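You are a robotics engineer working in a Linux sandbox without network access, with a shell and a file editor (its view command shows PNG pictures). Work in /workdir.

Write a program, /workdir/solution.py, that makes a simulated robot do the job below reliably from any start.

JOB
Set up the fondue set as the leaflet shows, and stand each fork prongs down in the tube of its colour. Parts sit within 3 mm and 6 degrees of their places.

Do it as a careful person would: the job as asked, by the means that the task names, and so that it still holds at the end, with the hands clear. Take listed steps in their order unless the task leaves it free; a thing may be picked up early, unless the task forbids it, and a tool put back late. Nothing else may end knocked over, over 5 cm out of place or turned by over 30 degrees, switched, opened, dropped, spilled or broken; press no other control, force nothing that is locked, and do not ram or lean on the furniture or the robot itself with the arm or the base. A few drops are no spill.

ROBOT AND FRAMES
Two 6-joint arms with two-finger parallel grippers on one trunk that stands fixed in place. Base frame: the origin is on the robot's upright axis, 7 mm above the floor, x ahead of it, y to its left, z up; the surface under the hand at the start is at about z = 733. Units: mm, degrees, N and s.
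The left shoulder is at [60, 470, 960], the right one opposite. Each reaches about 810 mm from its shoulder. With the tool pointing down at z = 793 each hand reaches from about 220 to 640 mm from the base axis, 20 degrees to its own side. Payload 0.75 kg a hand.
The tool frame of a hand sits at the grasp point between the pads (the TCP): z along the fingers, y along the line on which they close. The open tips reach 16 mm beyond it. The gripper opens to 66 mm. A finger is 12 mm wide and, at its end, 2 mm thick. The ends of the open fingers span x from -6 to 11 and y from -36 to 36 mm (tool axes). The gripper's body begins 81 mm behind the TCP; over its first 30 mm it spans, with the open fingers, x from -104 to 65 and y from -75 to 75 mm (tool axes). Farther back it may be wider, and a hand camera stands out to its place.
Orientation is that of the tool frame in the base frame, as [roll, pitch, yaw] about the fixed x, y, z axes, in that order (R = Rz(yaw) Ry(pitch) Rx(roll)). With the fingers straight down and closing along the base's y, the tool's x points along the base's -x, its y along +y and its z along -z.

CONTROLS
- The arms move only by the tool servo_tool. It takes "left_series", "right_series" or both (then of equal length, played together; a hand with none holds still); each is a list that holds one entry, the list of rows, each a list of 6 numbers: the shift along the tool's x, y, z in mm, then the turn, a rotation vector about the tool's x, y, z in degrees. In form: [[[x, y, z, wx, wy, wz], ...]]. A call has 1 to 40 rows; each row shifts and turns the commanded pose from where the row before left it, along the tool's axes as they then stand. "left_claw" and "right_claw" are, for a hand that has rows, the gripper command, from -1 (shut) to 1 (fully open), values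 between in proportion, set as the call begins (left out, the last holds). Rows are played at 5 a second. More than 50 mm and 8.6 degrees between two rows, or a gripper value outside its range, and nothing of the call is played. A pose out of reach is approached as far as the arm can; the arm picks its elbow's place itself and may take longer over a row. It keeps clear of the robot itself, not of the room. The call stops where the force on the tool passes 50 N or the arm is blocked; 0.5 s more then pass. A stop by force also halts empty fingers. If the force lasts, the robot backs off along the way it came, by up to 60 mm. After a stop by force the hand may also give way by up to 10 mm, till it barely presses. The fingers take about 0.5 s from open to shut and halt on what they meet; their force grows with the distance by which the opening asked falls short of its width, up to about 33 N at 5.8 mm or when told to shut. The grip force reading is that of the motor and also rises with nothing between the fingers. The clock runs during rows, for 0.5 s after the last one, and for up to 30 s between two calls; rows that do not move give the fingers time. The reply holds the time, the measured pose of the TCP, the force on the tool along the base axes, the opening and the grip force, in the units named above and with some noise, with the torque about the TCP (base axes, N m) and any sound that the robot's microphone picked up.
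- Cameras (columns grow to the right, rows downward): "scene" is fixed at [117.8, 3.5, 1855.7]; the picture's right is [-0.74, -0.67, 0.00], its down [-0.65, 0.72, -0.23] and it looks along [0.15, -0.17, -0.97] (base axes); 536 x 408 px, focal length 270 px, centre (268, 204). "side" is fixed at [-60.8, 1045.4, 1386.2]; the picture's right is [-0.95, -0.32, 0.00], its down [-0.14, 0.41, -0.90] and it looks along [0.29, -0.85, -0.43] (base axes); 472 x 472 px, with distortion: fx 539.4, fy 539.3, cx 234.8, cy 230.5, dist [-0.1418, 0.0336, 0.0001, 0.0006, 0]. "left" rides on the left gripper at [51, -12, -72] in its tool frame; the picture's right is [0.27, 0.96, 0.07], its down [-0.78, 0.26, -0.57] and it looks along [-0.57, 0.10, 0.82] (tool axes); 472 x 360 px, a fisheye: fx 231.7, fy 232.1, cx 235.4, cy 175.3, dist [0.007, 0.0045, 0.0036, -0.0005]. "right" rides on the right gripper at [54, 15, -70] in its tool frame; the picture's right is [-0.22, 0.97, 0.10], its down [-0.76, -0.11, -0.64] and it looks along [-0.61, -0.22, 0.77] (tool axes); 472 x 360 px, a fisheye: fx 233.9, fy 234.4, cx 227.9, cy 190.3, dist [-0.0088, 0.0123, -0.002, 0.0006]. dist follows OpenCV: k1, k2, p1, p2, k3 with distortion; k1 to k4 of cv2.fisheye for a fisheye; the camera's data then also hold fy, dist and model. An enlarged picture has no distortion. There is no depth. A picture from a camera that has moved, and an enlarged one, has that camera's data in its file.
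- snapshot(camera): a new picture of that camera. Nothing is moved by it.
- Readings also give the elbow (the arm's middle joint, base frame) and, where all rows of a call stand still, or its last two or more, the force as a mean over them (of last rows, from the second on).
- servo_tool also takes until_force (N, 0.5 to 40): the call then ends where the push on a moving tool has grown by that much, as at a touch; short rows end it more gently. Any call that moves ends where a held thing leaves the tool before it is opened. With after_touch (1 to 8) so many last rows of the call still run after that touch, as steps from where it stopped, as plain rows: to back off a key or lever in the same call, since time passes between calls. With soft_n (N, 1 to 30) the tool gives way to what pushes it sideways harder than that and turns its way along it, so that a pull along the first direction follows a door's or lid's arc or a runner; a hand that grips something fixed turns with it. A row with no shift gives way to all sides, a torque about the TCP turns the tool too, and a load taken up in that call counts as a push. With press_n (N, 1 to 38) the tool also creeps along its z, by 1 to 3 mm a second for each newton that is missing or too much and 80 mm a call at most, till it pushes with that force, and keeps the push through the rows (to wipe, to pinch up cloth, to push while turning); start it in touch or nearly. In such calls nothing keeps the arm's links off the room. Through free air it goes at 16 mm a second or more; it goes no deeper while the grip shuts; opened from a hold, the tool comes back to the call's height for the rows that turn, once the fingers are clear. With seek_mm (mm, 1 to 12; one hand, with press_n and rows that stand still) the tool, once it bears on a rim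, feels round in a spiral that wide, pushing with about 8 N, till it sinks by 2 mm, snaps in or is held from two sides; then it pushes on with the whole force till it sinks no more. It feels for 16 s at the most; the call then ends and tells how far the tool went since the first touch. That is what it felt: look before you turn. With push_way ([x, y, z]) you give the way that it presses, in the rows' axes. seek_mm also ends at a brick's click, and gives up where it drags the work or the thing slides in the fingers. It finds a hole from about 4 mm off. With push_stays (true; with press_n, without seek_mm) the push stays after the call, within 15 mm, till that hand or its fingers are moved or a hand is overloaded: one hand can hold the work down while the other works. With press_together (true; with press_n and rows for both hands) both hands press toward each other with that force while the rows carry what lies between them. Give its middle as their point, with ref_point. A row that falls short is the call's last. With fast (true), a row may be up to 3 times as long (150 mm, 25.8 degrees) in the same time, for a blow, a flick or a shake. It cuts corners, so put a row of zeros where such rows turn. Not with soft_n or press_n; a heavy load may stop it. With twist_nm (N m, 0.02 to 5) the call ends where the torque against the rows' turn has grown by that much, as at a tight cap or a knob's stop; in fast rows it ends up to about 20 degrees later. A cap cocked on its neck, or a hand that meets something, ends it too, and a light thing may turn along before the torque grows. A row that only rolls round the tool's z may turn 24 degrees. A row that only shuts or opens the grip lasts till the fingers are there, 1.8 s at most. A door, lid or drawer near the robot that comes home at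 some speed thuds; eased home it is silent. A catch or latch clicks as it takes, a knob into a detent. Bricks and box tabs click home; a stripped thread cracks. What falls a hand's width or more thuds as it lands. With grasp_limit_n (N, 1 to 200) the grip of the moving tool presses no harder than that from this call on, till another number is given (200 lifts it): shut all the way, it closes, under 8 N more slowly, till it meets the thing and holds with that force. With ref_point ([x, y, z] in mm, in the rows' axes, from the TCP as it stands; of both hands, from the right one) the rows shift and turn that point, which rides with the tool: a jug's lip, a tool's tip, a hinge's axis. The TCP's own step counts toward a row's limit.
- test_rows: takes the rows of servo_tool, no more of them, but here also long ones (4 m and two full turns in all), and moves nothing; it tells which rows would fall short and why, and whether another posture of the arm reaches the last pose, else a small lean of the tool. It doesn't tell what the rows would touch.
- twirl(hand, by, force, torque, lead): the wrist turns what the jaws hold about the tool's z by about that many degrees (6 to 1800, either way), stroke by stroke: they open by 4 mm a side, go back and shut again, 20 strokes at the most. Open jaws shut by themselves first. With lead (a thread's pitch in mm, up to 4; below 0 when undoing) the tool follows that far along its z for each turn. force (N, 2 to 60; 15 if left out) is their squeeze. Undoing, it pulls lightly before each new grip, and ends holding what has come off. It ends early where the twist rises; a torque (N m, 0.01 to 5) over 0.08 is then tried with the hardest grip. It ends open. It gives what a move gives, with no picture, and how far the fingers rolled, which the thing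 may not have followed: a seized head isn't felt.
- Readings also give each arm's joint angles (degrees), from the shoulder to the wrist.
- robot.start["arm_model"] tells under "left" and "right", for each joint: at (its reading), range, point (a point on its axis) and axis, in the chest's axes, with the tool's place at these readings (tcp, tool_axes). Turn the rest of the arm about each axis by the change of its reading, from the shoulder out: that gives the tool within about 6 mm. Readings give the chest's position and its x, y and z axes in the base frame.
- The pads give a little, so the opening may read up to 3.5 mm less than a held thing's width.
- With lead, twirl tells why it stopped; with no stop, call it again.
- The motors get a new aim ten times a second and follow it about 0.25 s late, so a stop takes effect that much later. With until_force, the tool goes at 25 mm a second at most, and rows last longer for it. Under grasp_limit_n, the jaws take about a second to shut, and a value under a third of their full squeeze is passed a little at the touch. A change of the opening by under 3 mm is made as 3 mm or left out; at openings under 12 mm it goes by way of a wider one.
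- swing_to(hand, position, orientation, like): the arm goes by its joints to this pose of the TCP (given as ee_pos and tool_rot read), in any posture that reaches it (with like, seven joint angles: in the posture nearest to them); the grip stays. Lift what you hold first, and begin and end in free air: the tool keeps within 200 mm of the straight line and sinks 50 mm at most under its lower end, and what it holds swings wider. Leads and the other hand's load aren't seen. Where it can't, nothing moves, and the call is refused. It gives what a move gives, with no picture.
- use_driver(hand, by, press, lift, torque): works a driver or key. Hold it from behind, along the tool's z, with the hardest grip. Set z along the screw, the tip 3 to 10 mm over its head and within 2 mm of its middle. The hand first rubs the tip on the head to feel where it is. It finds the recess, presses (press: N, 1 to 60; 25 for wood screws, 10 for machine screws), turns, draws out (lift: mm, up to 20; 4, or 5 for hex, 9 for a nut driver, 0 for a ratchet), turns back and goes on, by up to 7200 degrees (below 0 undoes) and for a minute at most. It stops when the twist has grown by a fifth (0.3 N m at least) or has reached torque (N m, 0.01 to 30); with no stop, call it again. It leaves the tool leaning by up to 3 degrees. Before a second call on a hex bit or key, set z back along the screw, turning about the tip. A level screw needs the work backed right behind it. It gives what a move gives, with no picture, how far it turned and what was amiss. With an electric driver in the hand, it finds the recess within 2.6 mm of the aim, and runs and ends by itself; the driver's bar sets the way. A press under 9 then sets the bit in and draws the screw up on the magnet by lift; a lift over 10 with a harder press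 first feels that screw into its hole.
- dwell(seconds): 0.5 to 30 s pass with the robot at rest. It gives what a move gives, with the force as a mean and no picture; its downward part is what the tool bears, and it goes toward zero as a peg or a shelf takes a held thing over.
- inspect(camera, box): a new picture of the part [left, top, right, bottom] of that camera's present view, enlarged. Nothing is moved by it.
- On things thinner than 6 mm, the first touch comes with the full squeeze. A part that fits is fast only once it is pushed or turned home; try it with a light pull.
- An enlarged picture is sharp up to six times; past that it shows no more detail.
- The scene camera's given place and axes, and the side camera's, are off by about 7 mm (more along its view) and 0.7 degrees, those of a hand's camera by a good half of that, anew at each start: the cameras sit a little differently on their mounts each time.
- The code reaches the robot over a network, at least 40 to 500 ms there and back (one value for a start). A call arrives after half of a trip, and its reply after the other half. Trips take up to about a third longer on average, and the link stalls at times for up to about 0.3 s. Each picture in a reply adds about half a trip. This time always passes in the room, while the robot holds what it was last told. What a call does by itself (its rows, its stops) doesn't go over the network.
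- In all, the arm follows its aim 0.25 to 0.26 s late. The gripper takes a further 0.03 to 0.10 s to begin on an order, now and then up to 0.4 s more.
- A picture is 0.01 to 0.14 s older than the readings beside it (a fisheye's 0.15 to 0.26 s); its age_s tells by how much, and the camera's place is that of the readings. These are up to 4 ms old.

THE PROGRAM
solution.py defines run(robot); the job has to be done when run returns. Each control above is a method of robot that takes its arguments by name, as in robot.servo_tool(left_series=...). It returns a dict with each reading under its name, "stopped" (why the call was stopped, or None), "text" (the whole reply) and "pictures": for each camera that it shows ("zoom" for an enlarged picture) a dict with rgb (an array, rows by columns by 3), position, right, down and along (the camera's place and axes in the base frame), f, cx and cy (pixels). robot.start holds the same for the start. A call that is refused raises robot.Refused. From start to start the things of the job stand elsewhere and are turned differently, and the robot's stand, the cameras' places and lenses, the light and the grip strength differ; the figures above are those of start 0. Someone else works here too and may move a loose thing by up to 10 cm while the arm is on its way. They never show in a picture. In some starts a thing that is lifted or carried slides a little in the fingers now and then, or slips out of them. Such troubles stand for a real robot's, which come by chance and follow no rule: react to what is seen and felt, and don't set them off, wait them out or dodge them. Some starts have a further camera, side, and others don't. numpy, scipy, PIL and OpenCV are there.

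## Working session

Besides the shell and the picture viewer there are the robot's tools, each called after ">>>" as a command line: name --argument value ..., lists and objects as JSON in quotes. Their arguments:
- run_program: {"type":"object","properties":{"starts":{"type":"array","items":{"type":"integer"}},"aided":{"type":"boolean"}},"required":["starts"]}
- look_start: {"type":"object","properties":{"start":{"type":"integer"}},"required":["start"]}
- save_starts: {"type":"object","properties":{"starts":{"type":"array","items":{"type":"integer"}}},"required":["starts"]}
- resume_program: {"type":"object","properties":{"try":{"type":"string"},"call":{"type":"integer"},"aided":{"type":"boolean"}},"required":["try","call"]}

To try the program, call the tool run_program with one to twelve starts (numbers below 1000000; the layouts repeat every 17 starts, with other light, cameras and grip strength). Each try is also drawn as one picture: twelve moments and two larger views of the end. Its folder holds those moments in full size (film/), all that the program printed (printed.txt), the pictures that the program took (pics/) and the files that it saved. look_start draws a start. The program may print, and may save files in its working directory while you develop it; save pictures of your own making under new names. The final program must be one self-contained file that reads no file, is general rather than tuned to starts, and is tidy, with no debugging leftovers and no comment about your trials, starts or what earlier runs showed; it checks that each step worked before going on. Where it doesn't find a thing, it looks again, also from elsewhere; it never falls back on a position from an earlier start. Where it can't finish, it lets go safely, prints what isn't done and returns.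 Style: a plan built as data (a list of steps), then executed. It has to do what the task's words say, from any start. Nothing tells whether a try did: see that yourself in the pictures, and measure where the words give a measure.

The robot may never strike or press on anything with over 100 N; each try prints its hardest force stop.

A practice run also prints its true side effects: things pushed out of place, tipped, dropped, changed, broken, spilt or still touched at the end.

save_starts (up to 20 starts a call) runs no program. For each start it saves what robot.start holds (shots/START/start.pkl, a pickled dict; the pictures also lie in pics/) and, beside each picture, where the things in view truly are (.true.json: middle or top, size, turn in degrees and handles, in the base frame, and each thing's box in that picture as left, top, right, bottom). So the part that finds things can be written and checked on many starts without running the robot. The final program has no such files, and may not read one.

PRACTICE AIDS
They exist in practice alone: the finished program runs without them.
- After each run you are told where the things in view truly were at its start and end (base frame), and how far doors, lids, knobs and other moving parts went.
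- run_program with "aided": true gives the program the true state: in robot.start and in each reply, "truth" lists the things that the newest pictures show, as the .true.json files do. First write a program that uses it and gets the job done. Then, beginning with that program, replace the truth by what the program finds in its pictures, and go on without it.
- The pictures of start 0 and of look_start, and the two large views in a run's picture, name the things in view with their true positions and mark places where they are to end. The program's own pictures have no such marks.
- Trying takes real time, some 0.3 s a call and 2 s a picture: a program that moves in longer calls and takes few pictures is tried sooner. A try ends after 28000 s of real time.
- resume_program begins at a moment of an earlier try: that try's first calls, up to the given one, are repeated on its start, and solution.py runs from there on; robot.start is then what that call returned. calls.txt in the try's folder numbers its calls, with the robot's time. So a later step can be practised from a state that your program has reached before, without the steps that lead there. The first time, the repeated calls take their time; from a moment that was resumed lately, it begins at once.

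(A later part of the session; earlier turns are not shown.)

View /workdir/v/m.png

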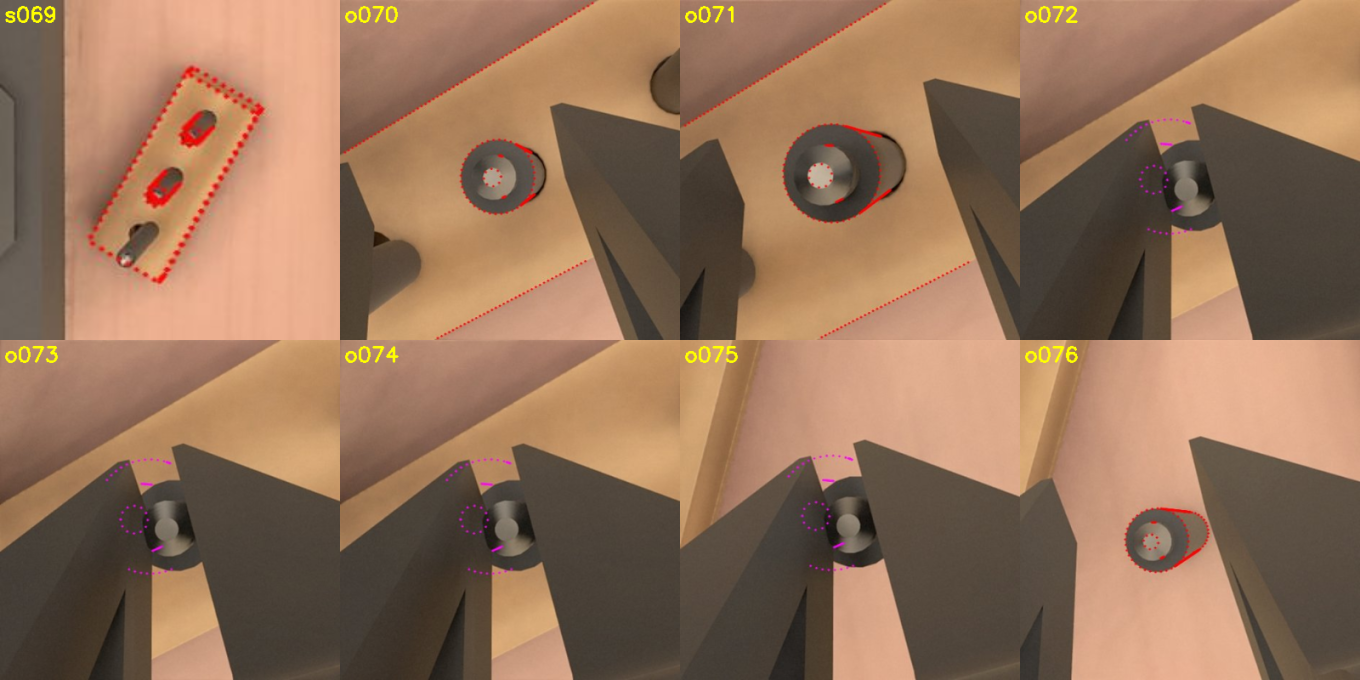

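```bash
cd /workdir && wc -l src/*.py && cat src/h_world.py
```

```text
   123 src/a_geo.py
   184 src/b_shape.py
   175 src/c_parts.py
   255 src/d_view.py
   102 src/e_belief.py
    97 src/f_top.py
   389 src/g_arm.py
   260 src/h_world.py
   369 src/i_plan.py
   525 src/j_work.py
    76 src/k_main.py
  2555 total


# ---------------------------------------------------------------------------
# The world: all things, and looking at them
# ---------------------------------------------------------------------------

@dataclass
class Shot:
    """A picture, the frame of its camera, and the arm that carries the camera."""
    image: Image
    camera: Frame
    arm: Arm = None

    @property
    def back(self):
        """The base frame in the picture's axes."""
        return inverse(self.camera.pose @ self.image.turned)


def upright_at(place, point):
    """Level axes at a point of a thing that has this pose, in the thing's own frame."""
    return inverse(place) @ shift(*apply(place, point))


class World:
    def __init__(self, robot):
        self.robot, self.belief = robot, Belief()
        self.table = Frame(self.belief, None, shift(z=733), loose((0, 0, 8, 0.03, 0.03, 0)))
        self.overview = robot.start["pictures"]["scene"]
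        self.overhead = Frame(self.belief, None, camera_pose(self.overview), loose((7, 7, 12, 0.7, 0.7, 0.7)))
        self.arms = [Arm(robot, self.belief, side) for side in ("right", "left")]
        self.things = [Thing(self.belief, kind) for kind in (SLAB, LEAFLET, POT, RING, REST, BLOCK, COVER, CUP, TIN)]
        (self.slab, self.leaflet, self.pot, self.ring, self.rest, self.block,
         self.cover, self.cup, self.tin) = self.things
        self.forks = [Thing(self.belief, FORK, colour) for colour in COLOURS]
        self.legs = [Thing(self.belief, LEG) for _ in SOCKETS]
        self.things += self.forks + self.legs

    def others(self, thing=None):
        return [other for other in self.things if other.located and other is not thing]

    def other_arm(self, arm):
        return next(other for other in self.arms if other is not arm)

    def screens(self, shot, thing):
        """All that may hide a thing in a picture."""
        back = shot.back
        screens = [(other.shape, back @ other.pose, 0.8) for other in self.others(thing)]
        for arm in self.arms:
            if arm is shot.arm:
                screens.append((whole_fingers(round(arm.opening)), back @ arm.hand.pose, 0.5))
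            elif not arm.parked:
                screens += [(shape, back @ place, 2.0) for shape, place in arm.body()]
        return screens

    def absorb(self, shot, thing, fit):
        self.belief.absorb(thing, shot.camera, shot.image.turned @ fit.at, fit.information, fit.pull)

    @staticmethod
    def by_colour(shot, thing, fit, screens):
        """A fork's fit is void if the place of its cap lacks the colour, and needs fewer edges if that stands out."""
        cap = CAP[Sighting(shot.image, thing.shape, screens).in_view(fit.at, CAP)] if thing.colour else ()
        if len(cap) <= len(CAP) / 2:
            return fit
        on_cap, on_handle = (likeness(shot.image.colours(apply(fit.at, points)), 0, thing.colour)
                             for points in (cap, cap - 30 * UP))
        stands_out = np.mean(on_cap > np.median([0, *on_handle]) + 0.2) > 0.75
        return replace(fit, score=fit.score if on_cap.max() > 0.2 else 0.0, needed=0.7 * SEEN if stands_out else SEEN)

    def measure(self, shot, thing, jolt=None, news=True, margin=0.04):
        """Fits a thing to a picture; a jolt is how it may have been shifted, which has to fit better by a margin.
        A good fit is taken in if it shows such a shift, or if the view is a new one."""
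        screens, expected = self.screens(shot, thing), shot.back @ thing.pose
        covariance = self.belief.doubt(thing, shot.camera)

        def best_fit(doubt):
            best = max((Sighting(shot.image, shape, screens).fit(expected, doubt)
                        for shape in (thing.shape, *thing.kind.variants)), key=lambda fit: fit.score)
            return self.by_colour(shot, thing, best, screens)

        fit = best_fit(covariance)
        if jolt is not None:
            shifted = best_fit(covariance + jolt)
            margin += 25 / max(shifted.length, 1) if thing is self.slab or thing.seated else 0
            lowest = apply(inverse(shot.back @ self.table.pose) @ shifted.at, thing.kind.points)[:, 2].min()
            if (shifted.good and shifted.score > fit.score + margin and lowest > -5
                    and shifted.length > max(0.6 * fit.length, 25)):
                thing.loosen(jolt)
                fit, news, covariance = shifted, True, covariance + jolt
        if fit.good and (moves := thing.kind.lookalikes):
            # A round body fits however it is turned, and a rod however it has slid: its handle, holes or ends decide.
            sighting, play = Sighting(shot.image, thing.shape, screens), loose(np.abs(moves).max(0) / 1.5)
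            other = max((sighting.settle(fit.at @ step(move), expected, covariance + play, 2.5) for move in moves),
                        key=lambda fit: fit.score)
            if (other.score - fit.score) * fit.length > 15 and other.length > fit.length - 15:
                thing.loosen(play)
                fit, news = other, True
        if fit.good and news:
            self.absorb(shot, thing, fit)
        return fit

    def settle(self):
        """Lets the arms come to rest, since a picture is older than the readings beside it."""
        if not all(arm.settled for arm in self.arms):
            reply = self.robot.dwell(seconds=0.5)
            for arm in self.arms:
                arm.note(reply)
                arm.settled = True

    def shots(self, arm, points, most=2, widest=220):
        """Enlarged pictures from a hand's camera that cover the points."""
        self.settle()
        size, pixels = np.array(arm.lens["rgb"].shape[1::-1]), arm.fisheye(points)
        pixels = pixels[((pixels > 0) & (pixels < size)).all(1) & (np.linalg.norm(pixels - size / 2, axis=1) < 215)]
        groups = [pixels] if len(pixels) else []
        while 0 < len(groups) < most and np.ptp(groups[0], axis=0).max() > widest:
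            along = groups[0][:, np.ptp(groups[0], axis=0).argmax()]
            first = along < (along.min() + along.max()) / 2
            groups = sorted([groups[0][first], groups[0][~first], *groups[1:]], key=lambda g: -np.ptp(g, axis=0).max())
        found = []
        for group in groups:
            half = np.clip(np.ptp(group, axis=0).max() / 2 + 12, 50, widest / 2 + 20)
            middle = np.clip((group.min(0) + group.max(0)) / 2, half, size - half)
            found.append(self.enlarge(arm, [*(middle - half), *(middle + half)]))
        return found

    def zoom(self, arm, box):
        picture = self.robot.inspect(camera=arm.side, box=[float(side) for side in box])["pictures"]["zoom"]
        arm.note_tool(camera_pose(picture) @ inverse(arm.camera.nominal))
        return picture

    def enlarge(self, arm, box):
        return Shot(Image(self.zoom(arm, box)), arm.camera, arm)

    def look(self, arm, points, things, most=2):
        """Measures things (each with its jolt) round the points; returns the most telling fit of each."""
        shots = self.shots(arm, points, most)
        return {thing: max([self.measure(shot, thing, jolt) for shot in shots] or [Fit(HERE)],
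                           key=lambda fit: (fit.good, fit.length)) for thing, jolt in things}

    def top_shot(self):
        """The table from the overhead camera."""
        height = self.table.pose[2, 3]
        whole = self.robot.snapshot(camera="scene")["pictures"]["scene"]
        tiles = [self.robot.inspect(camera="scene", box=box)["pictures"]["zoom"] for box in tile_boxes(whole, height)]
        return Shot(join_tiles(whole, tiles, self.overhead.pose, height), self.overhead)

    def top_shot_by(self, arm):
        """The table as far as a hand's camera sees it."""
        self.settle()
        size = np.array(arm.lens["rgb"].shape[1::-1])
        corners = [size * (x, y) for x in (0.08, 0.44) for y in (0.03, 0.49)]
        tiles = [self.zoom(arm, [*corner, *(corner + 0.48 * size)]) for corner in corners]
        return Shot(join_tiles(tiles[0], tiles[1:], arm.camera.pose, self.table.pose[2, 3]), arm.camera, arm)

    def still_there(self, thing):
        fit = self.measure(self.top_shot(), thing, news=False)
        return fit.good or fit.hidden

    def survey(self):
        """Checks from above that the things are where they are believed to be, and searches for the others."""
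        shot = self.top_shot()
        for thing in self.others():
            fit = self.measure(shot, thing, news=False)
            if thing.parent is self.table or thing.parent is self.slab and fit.length > 600:
                fit = self.measure(shot, thing, self.nudge(thing), False, 0.2 if thing.seated else 0.06)
            gone = thing.parent is self.table and not (fit.good or fit.hidden)
            if gone or thing.misses_at(thing.pose) > 1:
                thing.parent = None
        self.search(shot, self.things)
        return shot

    def search(self, shot, things):
        lost = [thing for thing in things if thing.parent is None]
        search = TopSearch(shot.image) if lost else None
        for thing in lost:
            if thing.kind is LEG and self.block.located and not thing.missed:
                thing.put(self.block, BLOCK_HOLES[self.legs.index(thing)], loose((0.4, 0.4, 0.3, 1, 1, 0)))
            else:
                self.find(shot, search, thing)

    def nudge(self, thing, distance=5.0, angle=5.0):
        """The covariance of a push along the table."""
        lying = tilt_of(thing.pose) > 45
        return loose((distance, distance, 0, 0, 0, angle if thing.kind.period or lying else 0),
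                     upright_at(thing.pose, thing.shape.middle * lying))

    def grey(self, shot):
        """The tone of the slab's top."""
        spots = [[x, y, 15] for x in range(30, 90, 10) for y in range(-80, 81, 10)]
        tones = shot.image.colours(apply(shot.back @ self.slab.pose, spots)) if self.slab.located else []
        return np.median(tones, 0) if len(tones) else np.zeros(3)

    def weights(self, shot, search, thing):
        """How likely it is, from what else lies there and from the colour, that the anchor is over each cell."""
        cells = search.cells.reshape(-1, 3)
        weights = np.ones(len(cells))
        if thing is self.rest:
            weights *= np.linalg.norm(cells - self.ring.local[:3, 3], axis=1) < 30 if self.ring.located else 0
        else:
            eye = inverse(shot.back)[:3, 3]
            for other in self.others(thing):
                back = inverse(other.pose)
                covered = other.shape.hides(apply(back @ self.table.pose, cells), apply(back, eye), 0.0)
                weights[covered] *= 0.6 if other in (self.slab, self.rest) else 0.2
        if thing is self.leaflet and self.slab.located:
            weights *= cells[:, 0] > self.slab.local[0, 3] - 50
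        if thing.colour:
            pixels = shot.image.pixels(apply(shot.back @ self.table.pose, search.cells + [0, 0, 12]))
            tones = cv2.remap(shot.image.smooth(1.5), pixels.astype(np.float32), None, cv2.INTER_LINEAR)
            weights *= likeness(tones, self.grey(shot), thing.colour).ravel()
        return weights.reshape(search.cells.shape[:2])

    def find(self, shot, search, thing):
        """Searches the table for a thing and gives it its place."""
        kind, shape, table = thing.kind, thing.shape, shot.back @ self.table.pose
        if thing is self.block:
            shape = Shape(*shape.solids, *[Round(hole, 20, 80, 6) for leg, hole in zip(self.legs, BLOCK_HOLES)
                                           if leg.parent is thing or not (leg.parent or leg.missed)])
        sighting = Sighting(shot.image, shape, self.screens(shot, thing))
        weights = self.weights(shot, search, thing)
        pitch, fits = max(2.0, 170 / (kind.shape.radius + norm(kind.anchor - kind.shape.middle))), []
        for rest in kind.rests:
            period = kind.period if tilt_of(rest) < 45 else 360
            yaws = yaw_of(thing.local) + np.arange(-period / 2, period / 2 or 1, pitch)
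            if kind is LEAFLET:
                yaws = np.arange(-135, -45, pitch)
            for place in search.candidates(table, shape, kind.anchor, rest, yaws, weights, 4):
                sigma = (25 if kind is LEAFLET else 2.5, 2.5, 8, 0.5, 0.5, pitch if period else 0)
                about = HERE if kind is LEAFLET else upright_at(place, kind.anchor)
                fit = sighting.fit(table @ place, loose(sigma, about))
                fits.append((self.by_colour(shot, thing, fit, sighting.screens), place, period))
        for fit, place, _ in fits:
            doubts = thing.misses_at(self.table.pose @ place) + (apply(place, shape.middle)[0] < NEAR_EDGE)
            fit.score *= 0.8 ** doubts * (fit.length > 1.5 * kind.shape.radius)
        fit, place, period = max(fits, key=lambda each: each[0].score / each[0].needed, default=(Fit(HERE), HERE, 0))
        if fit.good:
            lifted, sigma = self.footing(thing, place)
            thing.put(self.table, lifted, loose((40, 40, *sigma, 20 if period else 0), upright_at(place, kind.anchor)))
            self.absorb(shot, thing, fit)

    def footing(self, thing, place):
        """The pose of a thing on what lies under it, and the doubt about its height and its tilt."""
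        if thing is self.leaflet:
            return place, (3, 2, 2)
        if thing is self.ring and (not self.rest.located or gap(self.rest.local, place)[0] < 25):
            return shift(z=12) @ place, (0.3, 0.2, 0.2)
        points = apply(self.table.pose @ place, thing.kind.points)
        touched = [other for other in self.others(thing) if thing.kind.mass
                   and other.shape.distance(apply(inverse(other.pose), points)).min() < -4]
        return (shift(z=10) @ place, (8, 8, 8)) if touched else (place, (0.2, 0.15, 0.15))

    def tube_colours(self, shot):
        """The tube that belongs to each colour."""
        rim = [polar(8.2, angle, 72)[:3, 3] for angle in range(0, 360, 20)]
        tones = [shot.image.colours(apply(shot.back @ self.slab.pose @ tube, rim)) for tube in TUBES]
        shades = np.array([chroma(np.median(t, 0) - self.grey(shot)) if len(t) else np.zeros(2) for t in tones])
        order = max(itertools.permutations(range(len(TUBES))),
                    key=lambda order: (shades[list(order)] * list(COLOURS.values())).sum())
        return {colour: TUBES[k] for colour, k in zip(COLOURS, order)}
```

```bash
cd /workdir && cat src/f_top.py && cat src/c_parts.py
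```

```text
# ---------------------------------------------------------------------------
# The table from above: where each kind of thing may lie
# ---------------------------------------------------------------------------

AREA = np.array([[130.0, -740.0], [820.0, 600.0]])      # the part of the table that the arms reach
NEAR_EDGE = 215.0                                       # nearer than this there is hardly any table
DOWNWARD = turn(0, 180)


def tile_boxes(picture, height):
    """Boxes of the overhead picture that cover the table at about a pixel per millimetre."""
    grid = np.stack(np.meshgrid(*(np.arange(a, b + 1, 30) for a, b in AREA.T), [height]), -1).reshape(-1, 3)
    seen, whole = apply(inverse(camera_pose(picture)), grid), Image(picture)
    pixels = whole.pixels(seen)
    pixels = pixels[whole.contains(pixels, 0)]
    size = whole.size * max(1 / 5.5, whole.f / np.median(seen[:, 2]))
    low, high = pixels.min(0), pixels.max(0)
    counts = np.ceil((high - low - 0.06 * size) / (0.94 * size)).astype(int)
    corners = itertools.product(*map(np.linspace, low, high - size, counts))
    return [[*map(float, corner), *map(float, corner + size)] for corner in map(np.array, corners)
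            if (np.abs(pixels - corner - size / 2) < 0.47 * size).all(1).any()]


def join_tiles(whole, tiles, eye, height):
    """One picture from the place of the camera that looks straight down."""
    f, (x, y) = eye[2, 3] - height, eye[:2, 3]
    cx, cy = x - AREA[0, 0], AREA[1, 1] - y
    size = (int(AREA[1, 0] - AREA[0, 0]) + 360, int(AREA[1, 1] - AREA[0, 1]))
    turned = pose(rotation=eye[:3, :3].T @ DOWNWARD[:3, :3])
    rays = turned[:3, :3] @ np.linalg.inv([[f, 0, cx - 0.5], [0, f, cy - 0.5], [0, 0, 1]])
    total = np.full((size[1], size[0], 4), 1e-9, np.float32)
    for picture in [whole, *tiles]:
        rows, columns = (np.minimum(np.arange(n), np.arange(n)[::-1]) for n in picture["rgb"].shape[:2])
        weight = np.clip((np.minimum.outer(rows, columns) - 1) / 12, 0, 1) * (1e-4 if picture is whole else 1)
        lens = np.array([[picture["f"], 0, picture["cx"] - 0.5], [0, picture["f"], picture["cy"] - 0.5], [0, 0, 1]])
        layers = np.dstack([picture["rgb"] * weight[..., None], weight]).astype(np.float32)
        total += cv2.warpPerspective(layers, lens @ rays, size, flags=cv2.INTER_LINEAR | cv2.WARP_INVERSE_MAP)
    rgb = np.clip(total[..., :3] / total[..., 3:] + 0.5, 0, 255).astype(np.uint8)
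    return Image(dict(rgb=rgb, f=f, cx=cx, cy=cy), turned)


class TopSearch:
    """Slides and turns the level edges of a shape over the table, each at its own height."""

    def __init__(self, image):
        self.image, self.maps = image, edge_maps(image.smooth(0.9), 2)
        self.corner = shift(AREA[0, 0], AREA[1, 1]) @ DOWNWARD
        self.size = tuple(((AREA[1] - AREA[0] + [100, 0]) // 2).astype(int).tolist())
        self.cells = apply(self.corner, np.stack(np.meshgrid(*map(np.arange, self.size), [0]), -1)[:, :, 0] * 2)

    def level_maps(self, table, height):
        plane = (table @ shift(z=height) @ self.corner)[:3, [0, 1, 3]] * [2, 2, 1]
        lens = np.c_[np.eye(2) * self.image.f, self.image.centre] / 2
        warp, size = np.r_[lens, [UP]] @ plane, (self.size[0] + 80, self.size[1])
        return [cv2.warpPerspective(m, warp, size, flags=cv2.INTER_LINEAR | cv2.WARP_INVERSE_MAP) for m in self.maps]

    @staticmethod
    def template(shape, rest):
        """The level edges that show from above; short edges get more than their share of the points."""
        back = inverse(rest)
        eyes = [apply(back, polar(r, a, 5000)[:3, 3]) for r, a in ((1, 0), (900, 10), (900, 130), (900, 250))]
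        points, tangents, numbers = shape.outline(eyes[0], 1.5)
        keep = ~np.any([shape.hides(points, eye) for eye in eyes], 0) & (np.abs(tangents @ rest[2, :3]) < 0.3)
        shares = np.cumsum(keep / np.sqrt(np.bincount(numbers)[numbers]))
        chosen = np.searchsorted(shares, spread(keep.sum(), 2.0) * shares[-1])
        return apply(rest, points[chosen]), tangents[chosen] @ rest[:3, :3].T

    def candidates(self, table, shape, anchor, rest, yaws, weights, count):
        """The best poses on the table (given in the picture's axes), with a weight for each place of the anchor."""
        points, tangents = self.template(shape, rest)
        levels = np.round(points[:, 2] / 7)
        groups = [(levels == n, self.level_maps(table, points[levels == n, 2].mean())) for n in np.unique(levels)]
        anchor = apply(rest, anchor)
        best, best_yaw = np.zeros(weights.shape, np.float32), np.zeros(weights.shape)
        for yaw in yaws:
            spin = (DOWNWARD @ turn(2, yaw))[:3, :3]
            pixels, normals = (points - anchor) @ spin[:2].T, tangents @ spin[[1, 0]].T * [-1, 1]
            response = sum(match_edges(maps, pixels[g], normals[g], 0, self.size) * np.float32(g.mean())
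                           for g, maps in groups)
            best_yaw[response > best] = yaw
            best = np.maximum(best, response)
        return [flat(*self.cells[peak], best_yaw[peak]) @ shift(*-anchor[:2]) @ rest
                for peak, value in peaks(best * weights, count, 5) if value > 0.1]


def chroma(tones):
    return np.stack([tones[..., 0] - tones[..., 1], (tones[..., 0] + tones[..., 1]) / 2 - tones[..., 2]], -1)


def likeness(tones, grey, colour):
    """From 0 to 1, how much more these tones resemble a colour than the other colours, wood or grey."""
    references = np.array([COLOURS[colour], *(v for k, v in COLOURS.items() if k != colour), (0.18, 0.4), (0, 0)])
    distances = ((chroma(tones - grey)[..., None, :] - references) ** 2).sum(-1)
    shares = np.exp((distances.min(-1, keepdims=True) - distances) / 0.06)
    return shares[..., 0] / shares.sum(-1)


# ---------------------------------------------------------------------------
# The parts of the set: their shapes, and the ways to grip them
# ---------------------------------------------------------------------------

HERE = np.eye(4)
FINGER_TIP, FINGER_MIDDLE, FINGER_HALF = 16.0, 3.0, 5.7
TIPS = np.array([FINGER_MIDDLE, 0, FINGER_TIP])
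WIDEST = 66.0
RISKY = 20.0        # the cost of lifting a thing that may well slip


@dataclass
class Grasp:
    """The tool's pose in the part's frame, the width gripped, and the opening that passes over it."""
    at: np.ndarray
    width: float
    opening: float
    cost: float
    firm: bool = True


def pinches(point, closing, down, width, opening, depth, leans, cost=0.0):
    """Grasps of a point that lean from the direction down, with the finger tips so deep beyond it."""
    found = []
    for y, lean in itertools.product((unit(closing), -unit(closing)), leans):
        slant = math.radians(min(abs(lean), 35))
        inset = (depth - FINGER_HALF * math.sin(slant)) / math.cos(slant)
        frame = pose(point, np.c_[np.cross(y, down), y, down])
        at = frame @ turn(1, lean) @ shift(-FINGER_MIDDLE, 0, inset - FINGER_TIP)
        found.append(Grasp(at, width, opening, cost + (lean / 40) ** 2))
    return found


def all_round(grasps, angles):
    return [replace(grasp, at=turn(2, angle) @ grasp.at) for angle in angles for grasp in grasps]


@dataclass
class Kind:
    name: str
    shape: Shape
    rests: tuple = (HERE,)      # the poses in which it lies on a table
    period: float = 360.0       # the turn about its z that leaves it as it was
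    mass: float = 0.0
    level: bool = True          # whether it is carried without being tipped
    anchor: tuple = (0, 0, 0)   # the point by which it is searched for
    slender: bool = False       # whether it is guided by a look at its foot, and may end turned any way
    has_handle: bool = False    # whether it is round but for a handle
    lookalikes: tuple = ()      # steps that leave most of its outline as it was
    thin: bool = False          # whether it is hard to grip where it lies flat
    variants: tuple = ()        # other shapes that it may show in the same pose
    grasps: list = field(default_factory=list)

    def __post_init__(self):
        self.points = self.shape.surface(5.0)
        self.sole = 0.85 * self.points[self.points[:, 2] < 1.5]
        self.grips = np.array([grasp.at for grasp in self.grasps])
        pitch = self.period if self.period and not self.slender else 15
        self.turns = np.array([turn(2, angle) for angle in np.arange(0, 360, pitch)])


def twists(angles):
    return tuple(np.array([0, 0, 0, 0, 0, angle]) for angle in angles)


def rises(heights):
    return tuple(np.array([0, 0, height, 0, 0, 0]) for height in heights)


def burner_handle(z):
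    return (Block((-2.8, -50.3, z - 1.5), (2.8, -34, z + 1.5), fillet=0.01),
            Block((-5.7, -88, z - 5.1), (5.7, -50.3, z + 5.1), fillet=2))


def fork_shape(angle):
    """A fork whose prongs are turned by this angle against the faces of its handle."""
    long, at = ((0, 4), (1, 5), (2, 6), (3, 7)), turn(2, angle)
    return Shape(Block((-6, -6, 180), (6, 6, 205), fillet=2), Block((-6, -6, 125), (6, 6, 180), fillet=2),
                 Round(HERE, 38, 125, 2, edges="flank bottom"),
                 Wedge((30, -4, 4, -0.9, 0.9), (40, -2, 2, -0.9, 0.9), long, at),
                 Wedge((26, -1.5, 1.5, -0.9, 0.9), (30, -1.5, 1.5, -0.9, 0.9), ((0, 1), (2, 3)), at),
                 *[Wedge((0, 3.2, 3.5, -0.9, 0.9), (30, 1.25, 4, -0.9, 0.9), (*long, (1, 2)), at @ turn(2, half))
                   for half in (0, 180)], clarity=0.82)


def ring_pinches():
    """Grasps across the ring's band. Firm ones reach below it. Where it lies flat, only the fingers' tips
    can bite, with one corner if they lean, and that corner is brought onto the x axis."""
    firm, weak = (pinches((64, 0, 2.5), X_AXIS, -UP, 28, 42, depth, FAR_LEANS) for depth in (8, 3.9))
    return firm + [replace(g, at=turn(2, np.clip(12 * g.at[1, 2], -4, 4)) @ g.at, cost=RISKY + 10 * g.cost, firm=False)
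                   for g in weak]


X_AXIS, Y_AXIS = np.eye(3)[:2]
LEANS = (-40, -30, -20, -10, 0, 10, 20, 30, 40)
HANDLE_TWISTS = twists((-12, -8, -4, 4, 8, 12))
FAR_LEANS = (-56, -47, -38, -27, -14, 0, 14, 27, 38, 47, 56)
SLAB_CORNER, BLOCK_CORNER = (140, 90, 15), (62, 26, 25)
SEAT = shift(-45, 0, 15)
SOCKETS = [SEAT @ polar(66, angle) for angle in (90, 210, 330)]
TUBES = [shift(112, y, 15) for y in (-66, -22, 22, 66)]
BLOCK_HOLES = [shift(x, 0, 5) for x in (-42, 0, 42)]
FLOOR = shift(z=2)      # of the seat, the sockets and the tubes
POT_HANDLE = shift(-70, 0, 49.6) @ turn(1, -84.4)
POT_WALL = turn(1, 3.6)[:3, :3]

SLAB = Kind("slab", Shape(
    Block((-140, -90, 0), SLAB_CORNER),
    Round(SEAT, 0, 6.3, 39, bore=35, edges="bore"), Round(SEAT, 6.3, 8, 39, bore=36.5, edges="top bore"),
    *[Round(at, 0, 23.9, 10, bore=6.3, edges="bore flank") for at in SOCKETS],
    *[Round(at, 23.9, 25, 10, bore=7.5, edges="top bore") for at in SOCKETS],
    *[Round(at, 0, 58, 7.8, bore=4.8, edges="flank") for at in TUBES],
    *[Round(at, 58, 70, 9.2, bore=4.8, edges="bottom flank bore") for at in TUBES],
    *[Round(at, 70, 72, 9.2, bore=7, edges="top bore") for at in TUBES]),
    grasps=[grasp for at, angle in itertools.product(SOCKETS, range(0, 180, 20))
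            for grasp in pinches(apply(at, 15 * UP), turn(2, angle)[:3, 0], -UP, 20, 32, 7, LEANS,
                                 norm(at[:2, 3]) / 20)])

CUP = Kind("burner cup", Shape(
    Round(HERE, 1, 22, 34, bore=31.1), Round(HERE, 0, 4, 33, edges=""), *burner_handle(14.4)),
    mass=0.03, has_handle=True, lookalikes=HANDLE_TWISTS,
    grasps=pinches((0, -64, 14.4), X_AXIS, -UP, 11.4, 26, 9, LEANS)
    + all_round(pinches((32, 0, 17), X_AXIS, -UP, 4, 18, 6, LEANS, 1.0), range(-30, 211, 30)))

TIN = Kind("fuel tin", Shape(Round(HERE, 0, 28, 29.25), Round(HERE, 27, 28, 27.05, edges="top")),
           period=0, mass=0.03, grasps=pinches((0, 0, 25), Y_AXIS, -UP, 59, WIDEST, 4.5, LEANS))

COVER = Kind("burner cover", Shape(
    Round(HERE, 0, 15, 34, bore=13), *[Round(polar(22, a), 14, 15, 3.35, edges="top") for a in range(0, 360, 45)],
    *burner_handle(9.5)),
    mass=0.02, has_handle=True, lookalikes=HANDLE_TWISTS,
    grasps=pinches((0, -64, 9.5), X_AXIS, -UP, 11.4, 26, 7.5, LEANS)
    + all_round(pinches((22.8, 0, 13), X_AXIS, -UP, 22, 33, 2.5, LEANS, 2.0), range(-45, 226, 45)))

LEG = Kind("stove leg", Shape(
    Round(HERE, 0, 80, 6), Round(HERE, 80, 87, 3.4, edges="flank"), Round(HERE, 87, 89, 3.4, 1.3, edges="top flank")),
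    rests=(HERE, shift(z=6) @ turn(1, 90) @ shift(z=-44)), period=0, mass=0.02, level=False,
    lookalikes=rises(range(-20, 11, 3)),
    grasps=pinches((0, 0, 68), Y_AXIS, -UP, 12, 26, 7, (-65, -50, -40, -30, -20, 20, 30, 40, 50, 65))
    + pinches((0, 0, 66), Y_AXIS, -X_AXIS, 12, 26, 4.5, (-45, -35, 35, 45), 2.0))

RING = Kind("iron ring", Shape(
    Round(HERE, 0, 5, 78, bore=50), *[Round(polar(66, a), 4, 5, 4, edges="top") for a in (90, 210, 330)]),
    period=120, mass=0.13, lookalikes=twists(range(-58, 60, 4)), thin=True,
    grasps=all_round(ring_pinches(), (-15, 15, 45, 75)))

POT = Kind("caquelon", Shape(
    Round(HERE, 0, 7.3, 57, 60.7, edges="bottom flank"),
    Round(HERE, 7.3, 29, 60.7, 71.8, bore=61.5, edges="flank top"),
    Round(HERE, 29, 63.6, 71.8, 74, bore=70.9, edges="top bore flank"),
    Round(POT_HANDLE, 3, 22.3, 5.9, edges="flank"), Round(POT_HANDLE, 22.3, 82.8, 8.9)),
    mass=0.21, has_handle=True, lookalikes=HANDLE_TWISTS,
    grasps=all_round(pinches((71.9, 0, 54), POT_WALL @ X_AXIS, POT_WALL @ -UP, 3, 24, 10, FAR_LEANS),
                     range(-135, 136, 15)))

FORK = Kind("fork", fork_shape(0), rests=(shift(z=6) @ turn(1, -90) @ shift(z=-102.5),), period=90, mass=0.01,
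            level=False, anchor=(0, 0, 192.5), slender=True, variants=(fork_shape(90),),
            grasps=pinches((0, 0, 158), Y_AXIS, -X_AXIS, 12, 24, 4.3, range(-40, 41, 8))
            + pinches((0, 0, 150), Y_AXIS, -X_AXIS, 12, 22, 2, range(-30, 31, 10), 2.0))

CAP = np.outer(range(184, 203, 2), UP)      # points of a fork's coloured end

BLOCK = Kind("leg block", Shape(Block((-62, -26, 0), BLOCK_CORNER)), period=180)

REST = Kind("wooden rest", Shape(
    Block((-40, -75, 0), (-30, 75, 12)), Block((30, -75, 0), (40, 75, 12)), Block((-30, -7, 0), (30, 7, 5))),
    period=180)

LEAFLET = Kind("leaflet", Shape(Block((-210, 0, -2), (210, 297, 0), turn(0, 62), fillet=0.01),
                                Block((59, 13, 0), (166, 82, 0.1), turn(0, 62), fillet=0.01)))

# The forks' caps and the tubes' collars against grey, as logarithms: red over green, and yellow over blue.
COLOURS = {"red": (0.74, 0.5), "yellow": (0.04, 0.76), "green": (-0.45, 0.12), "blue": (-0.29, -0.52)}
```

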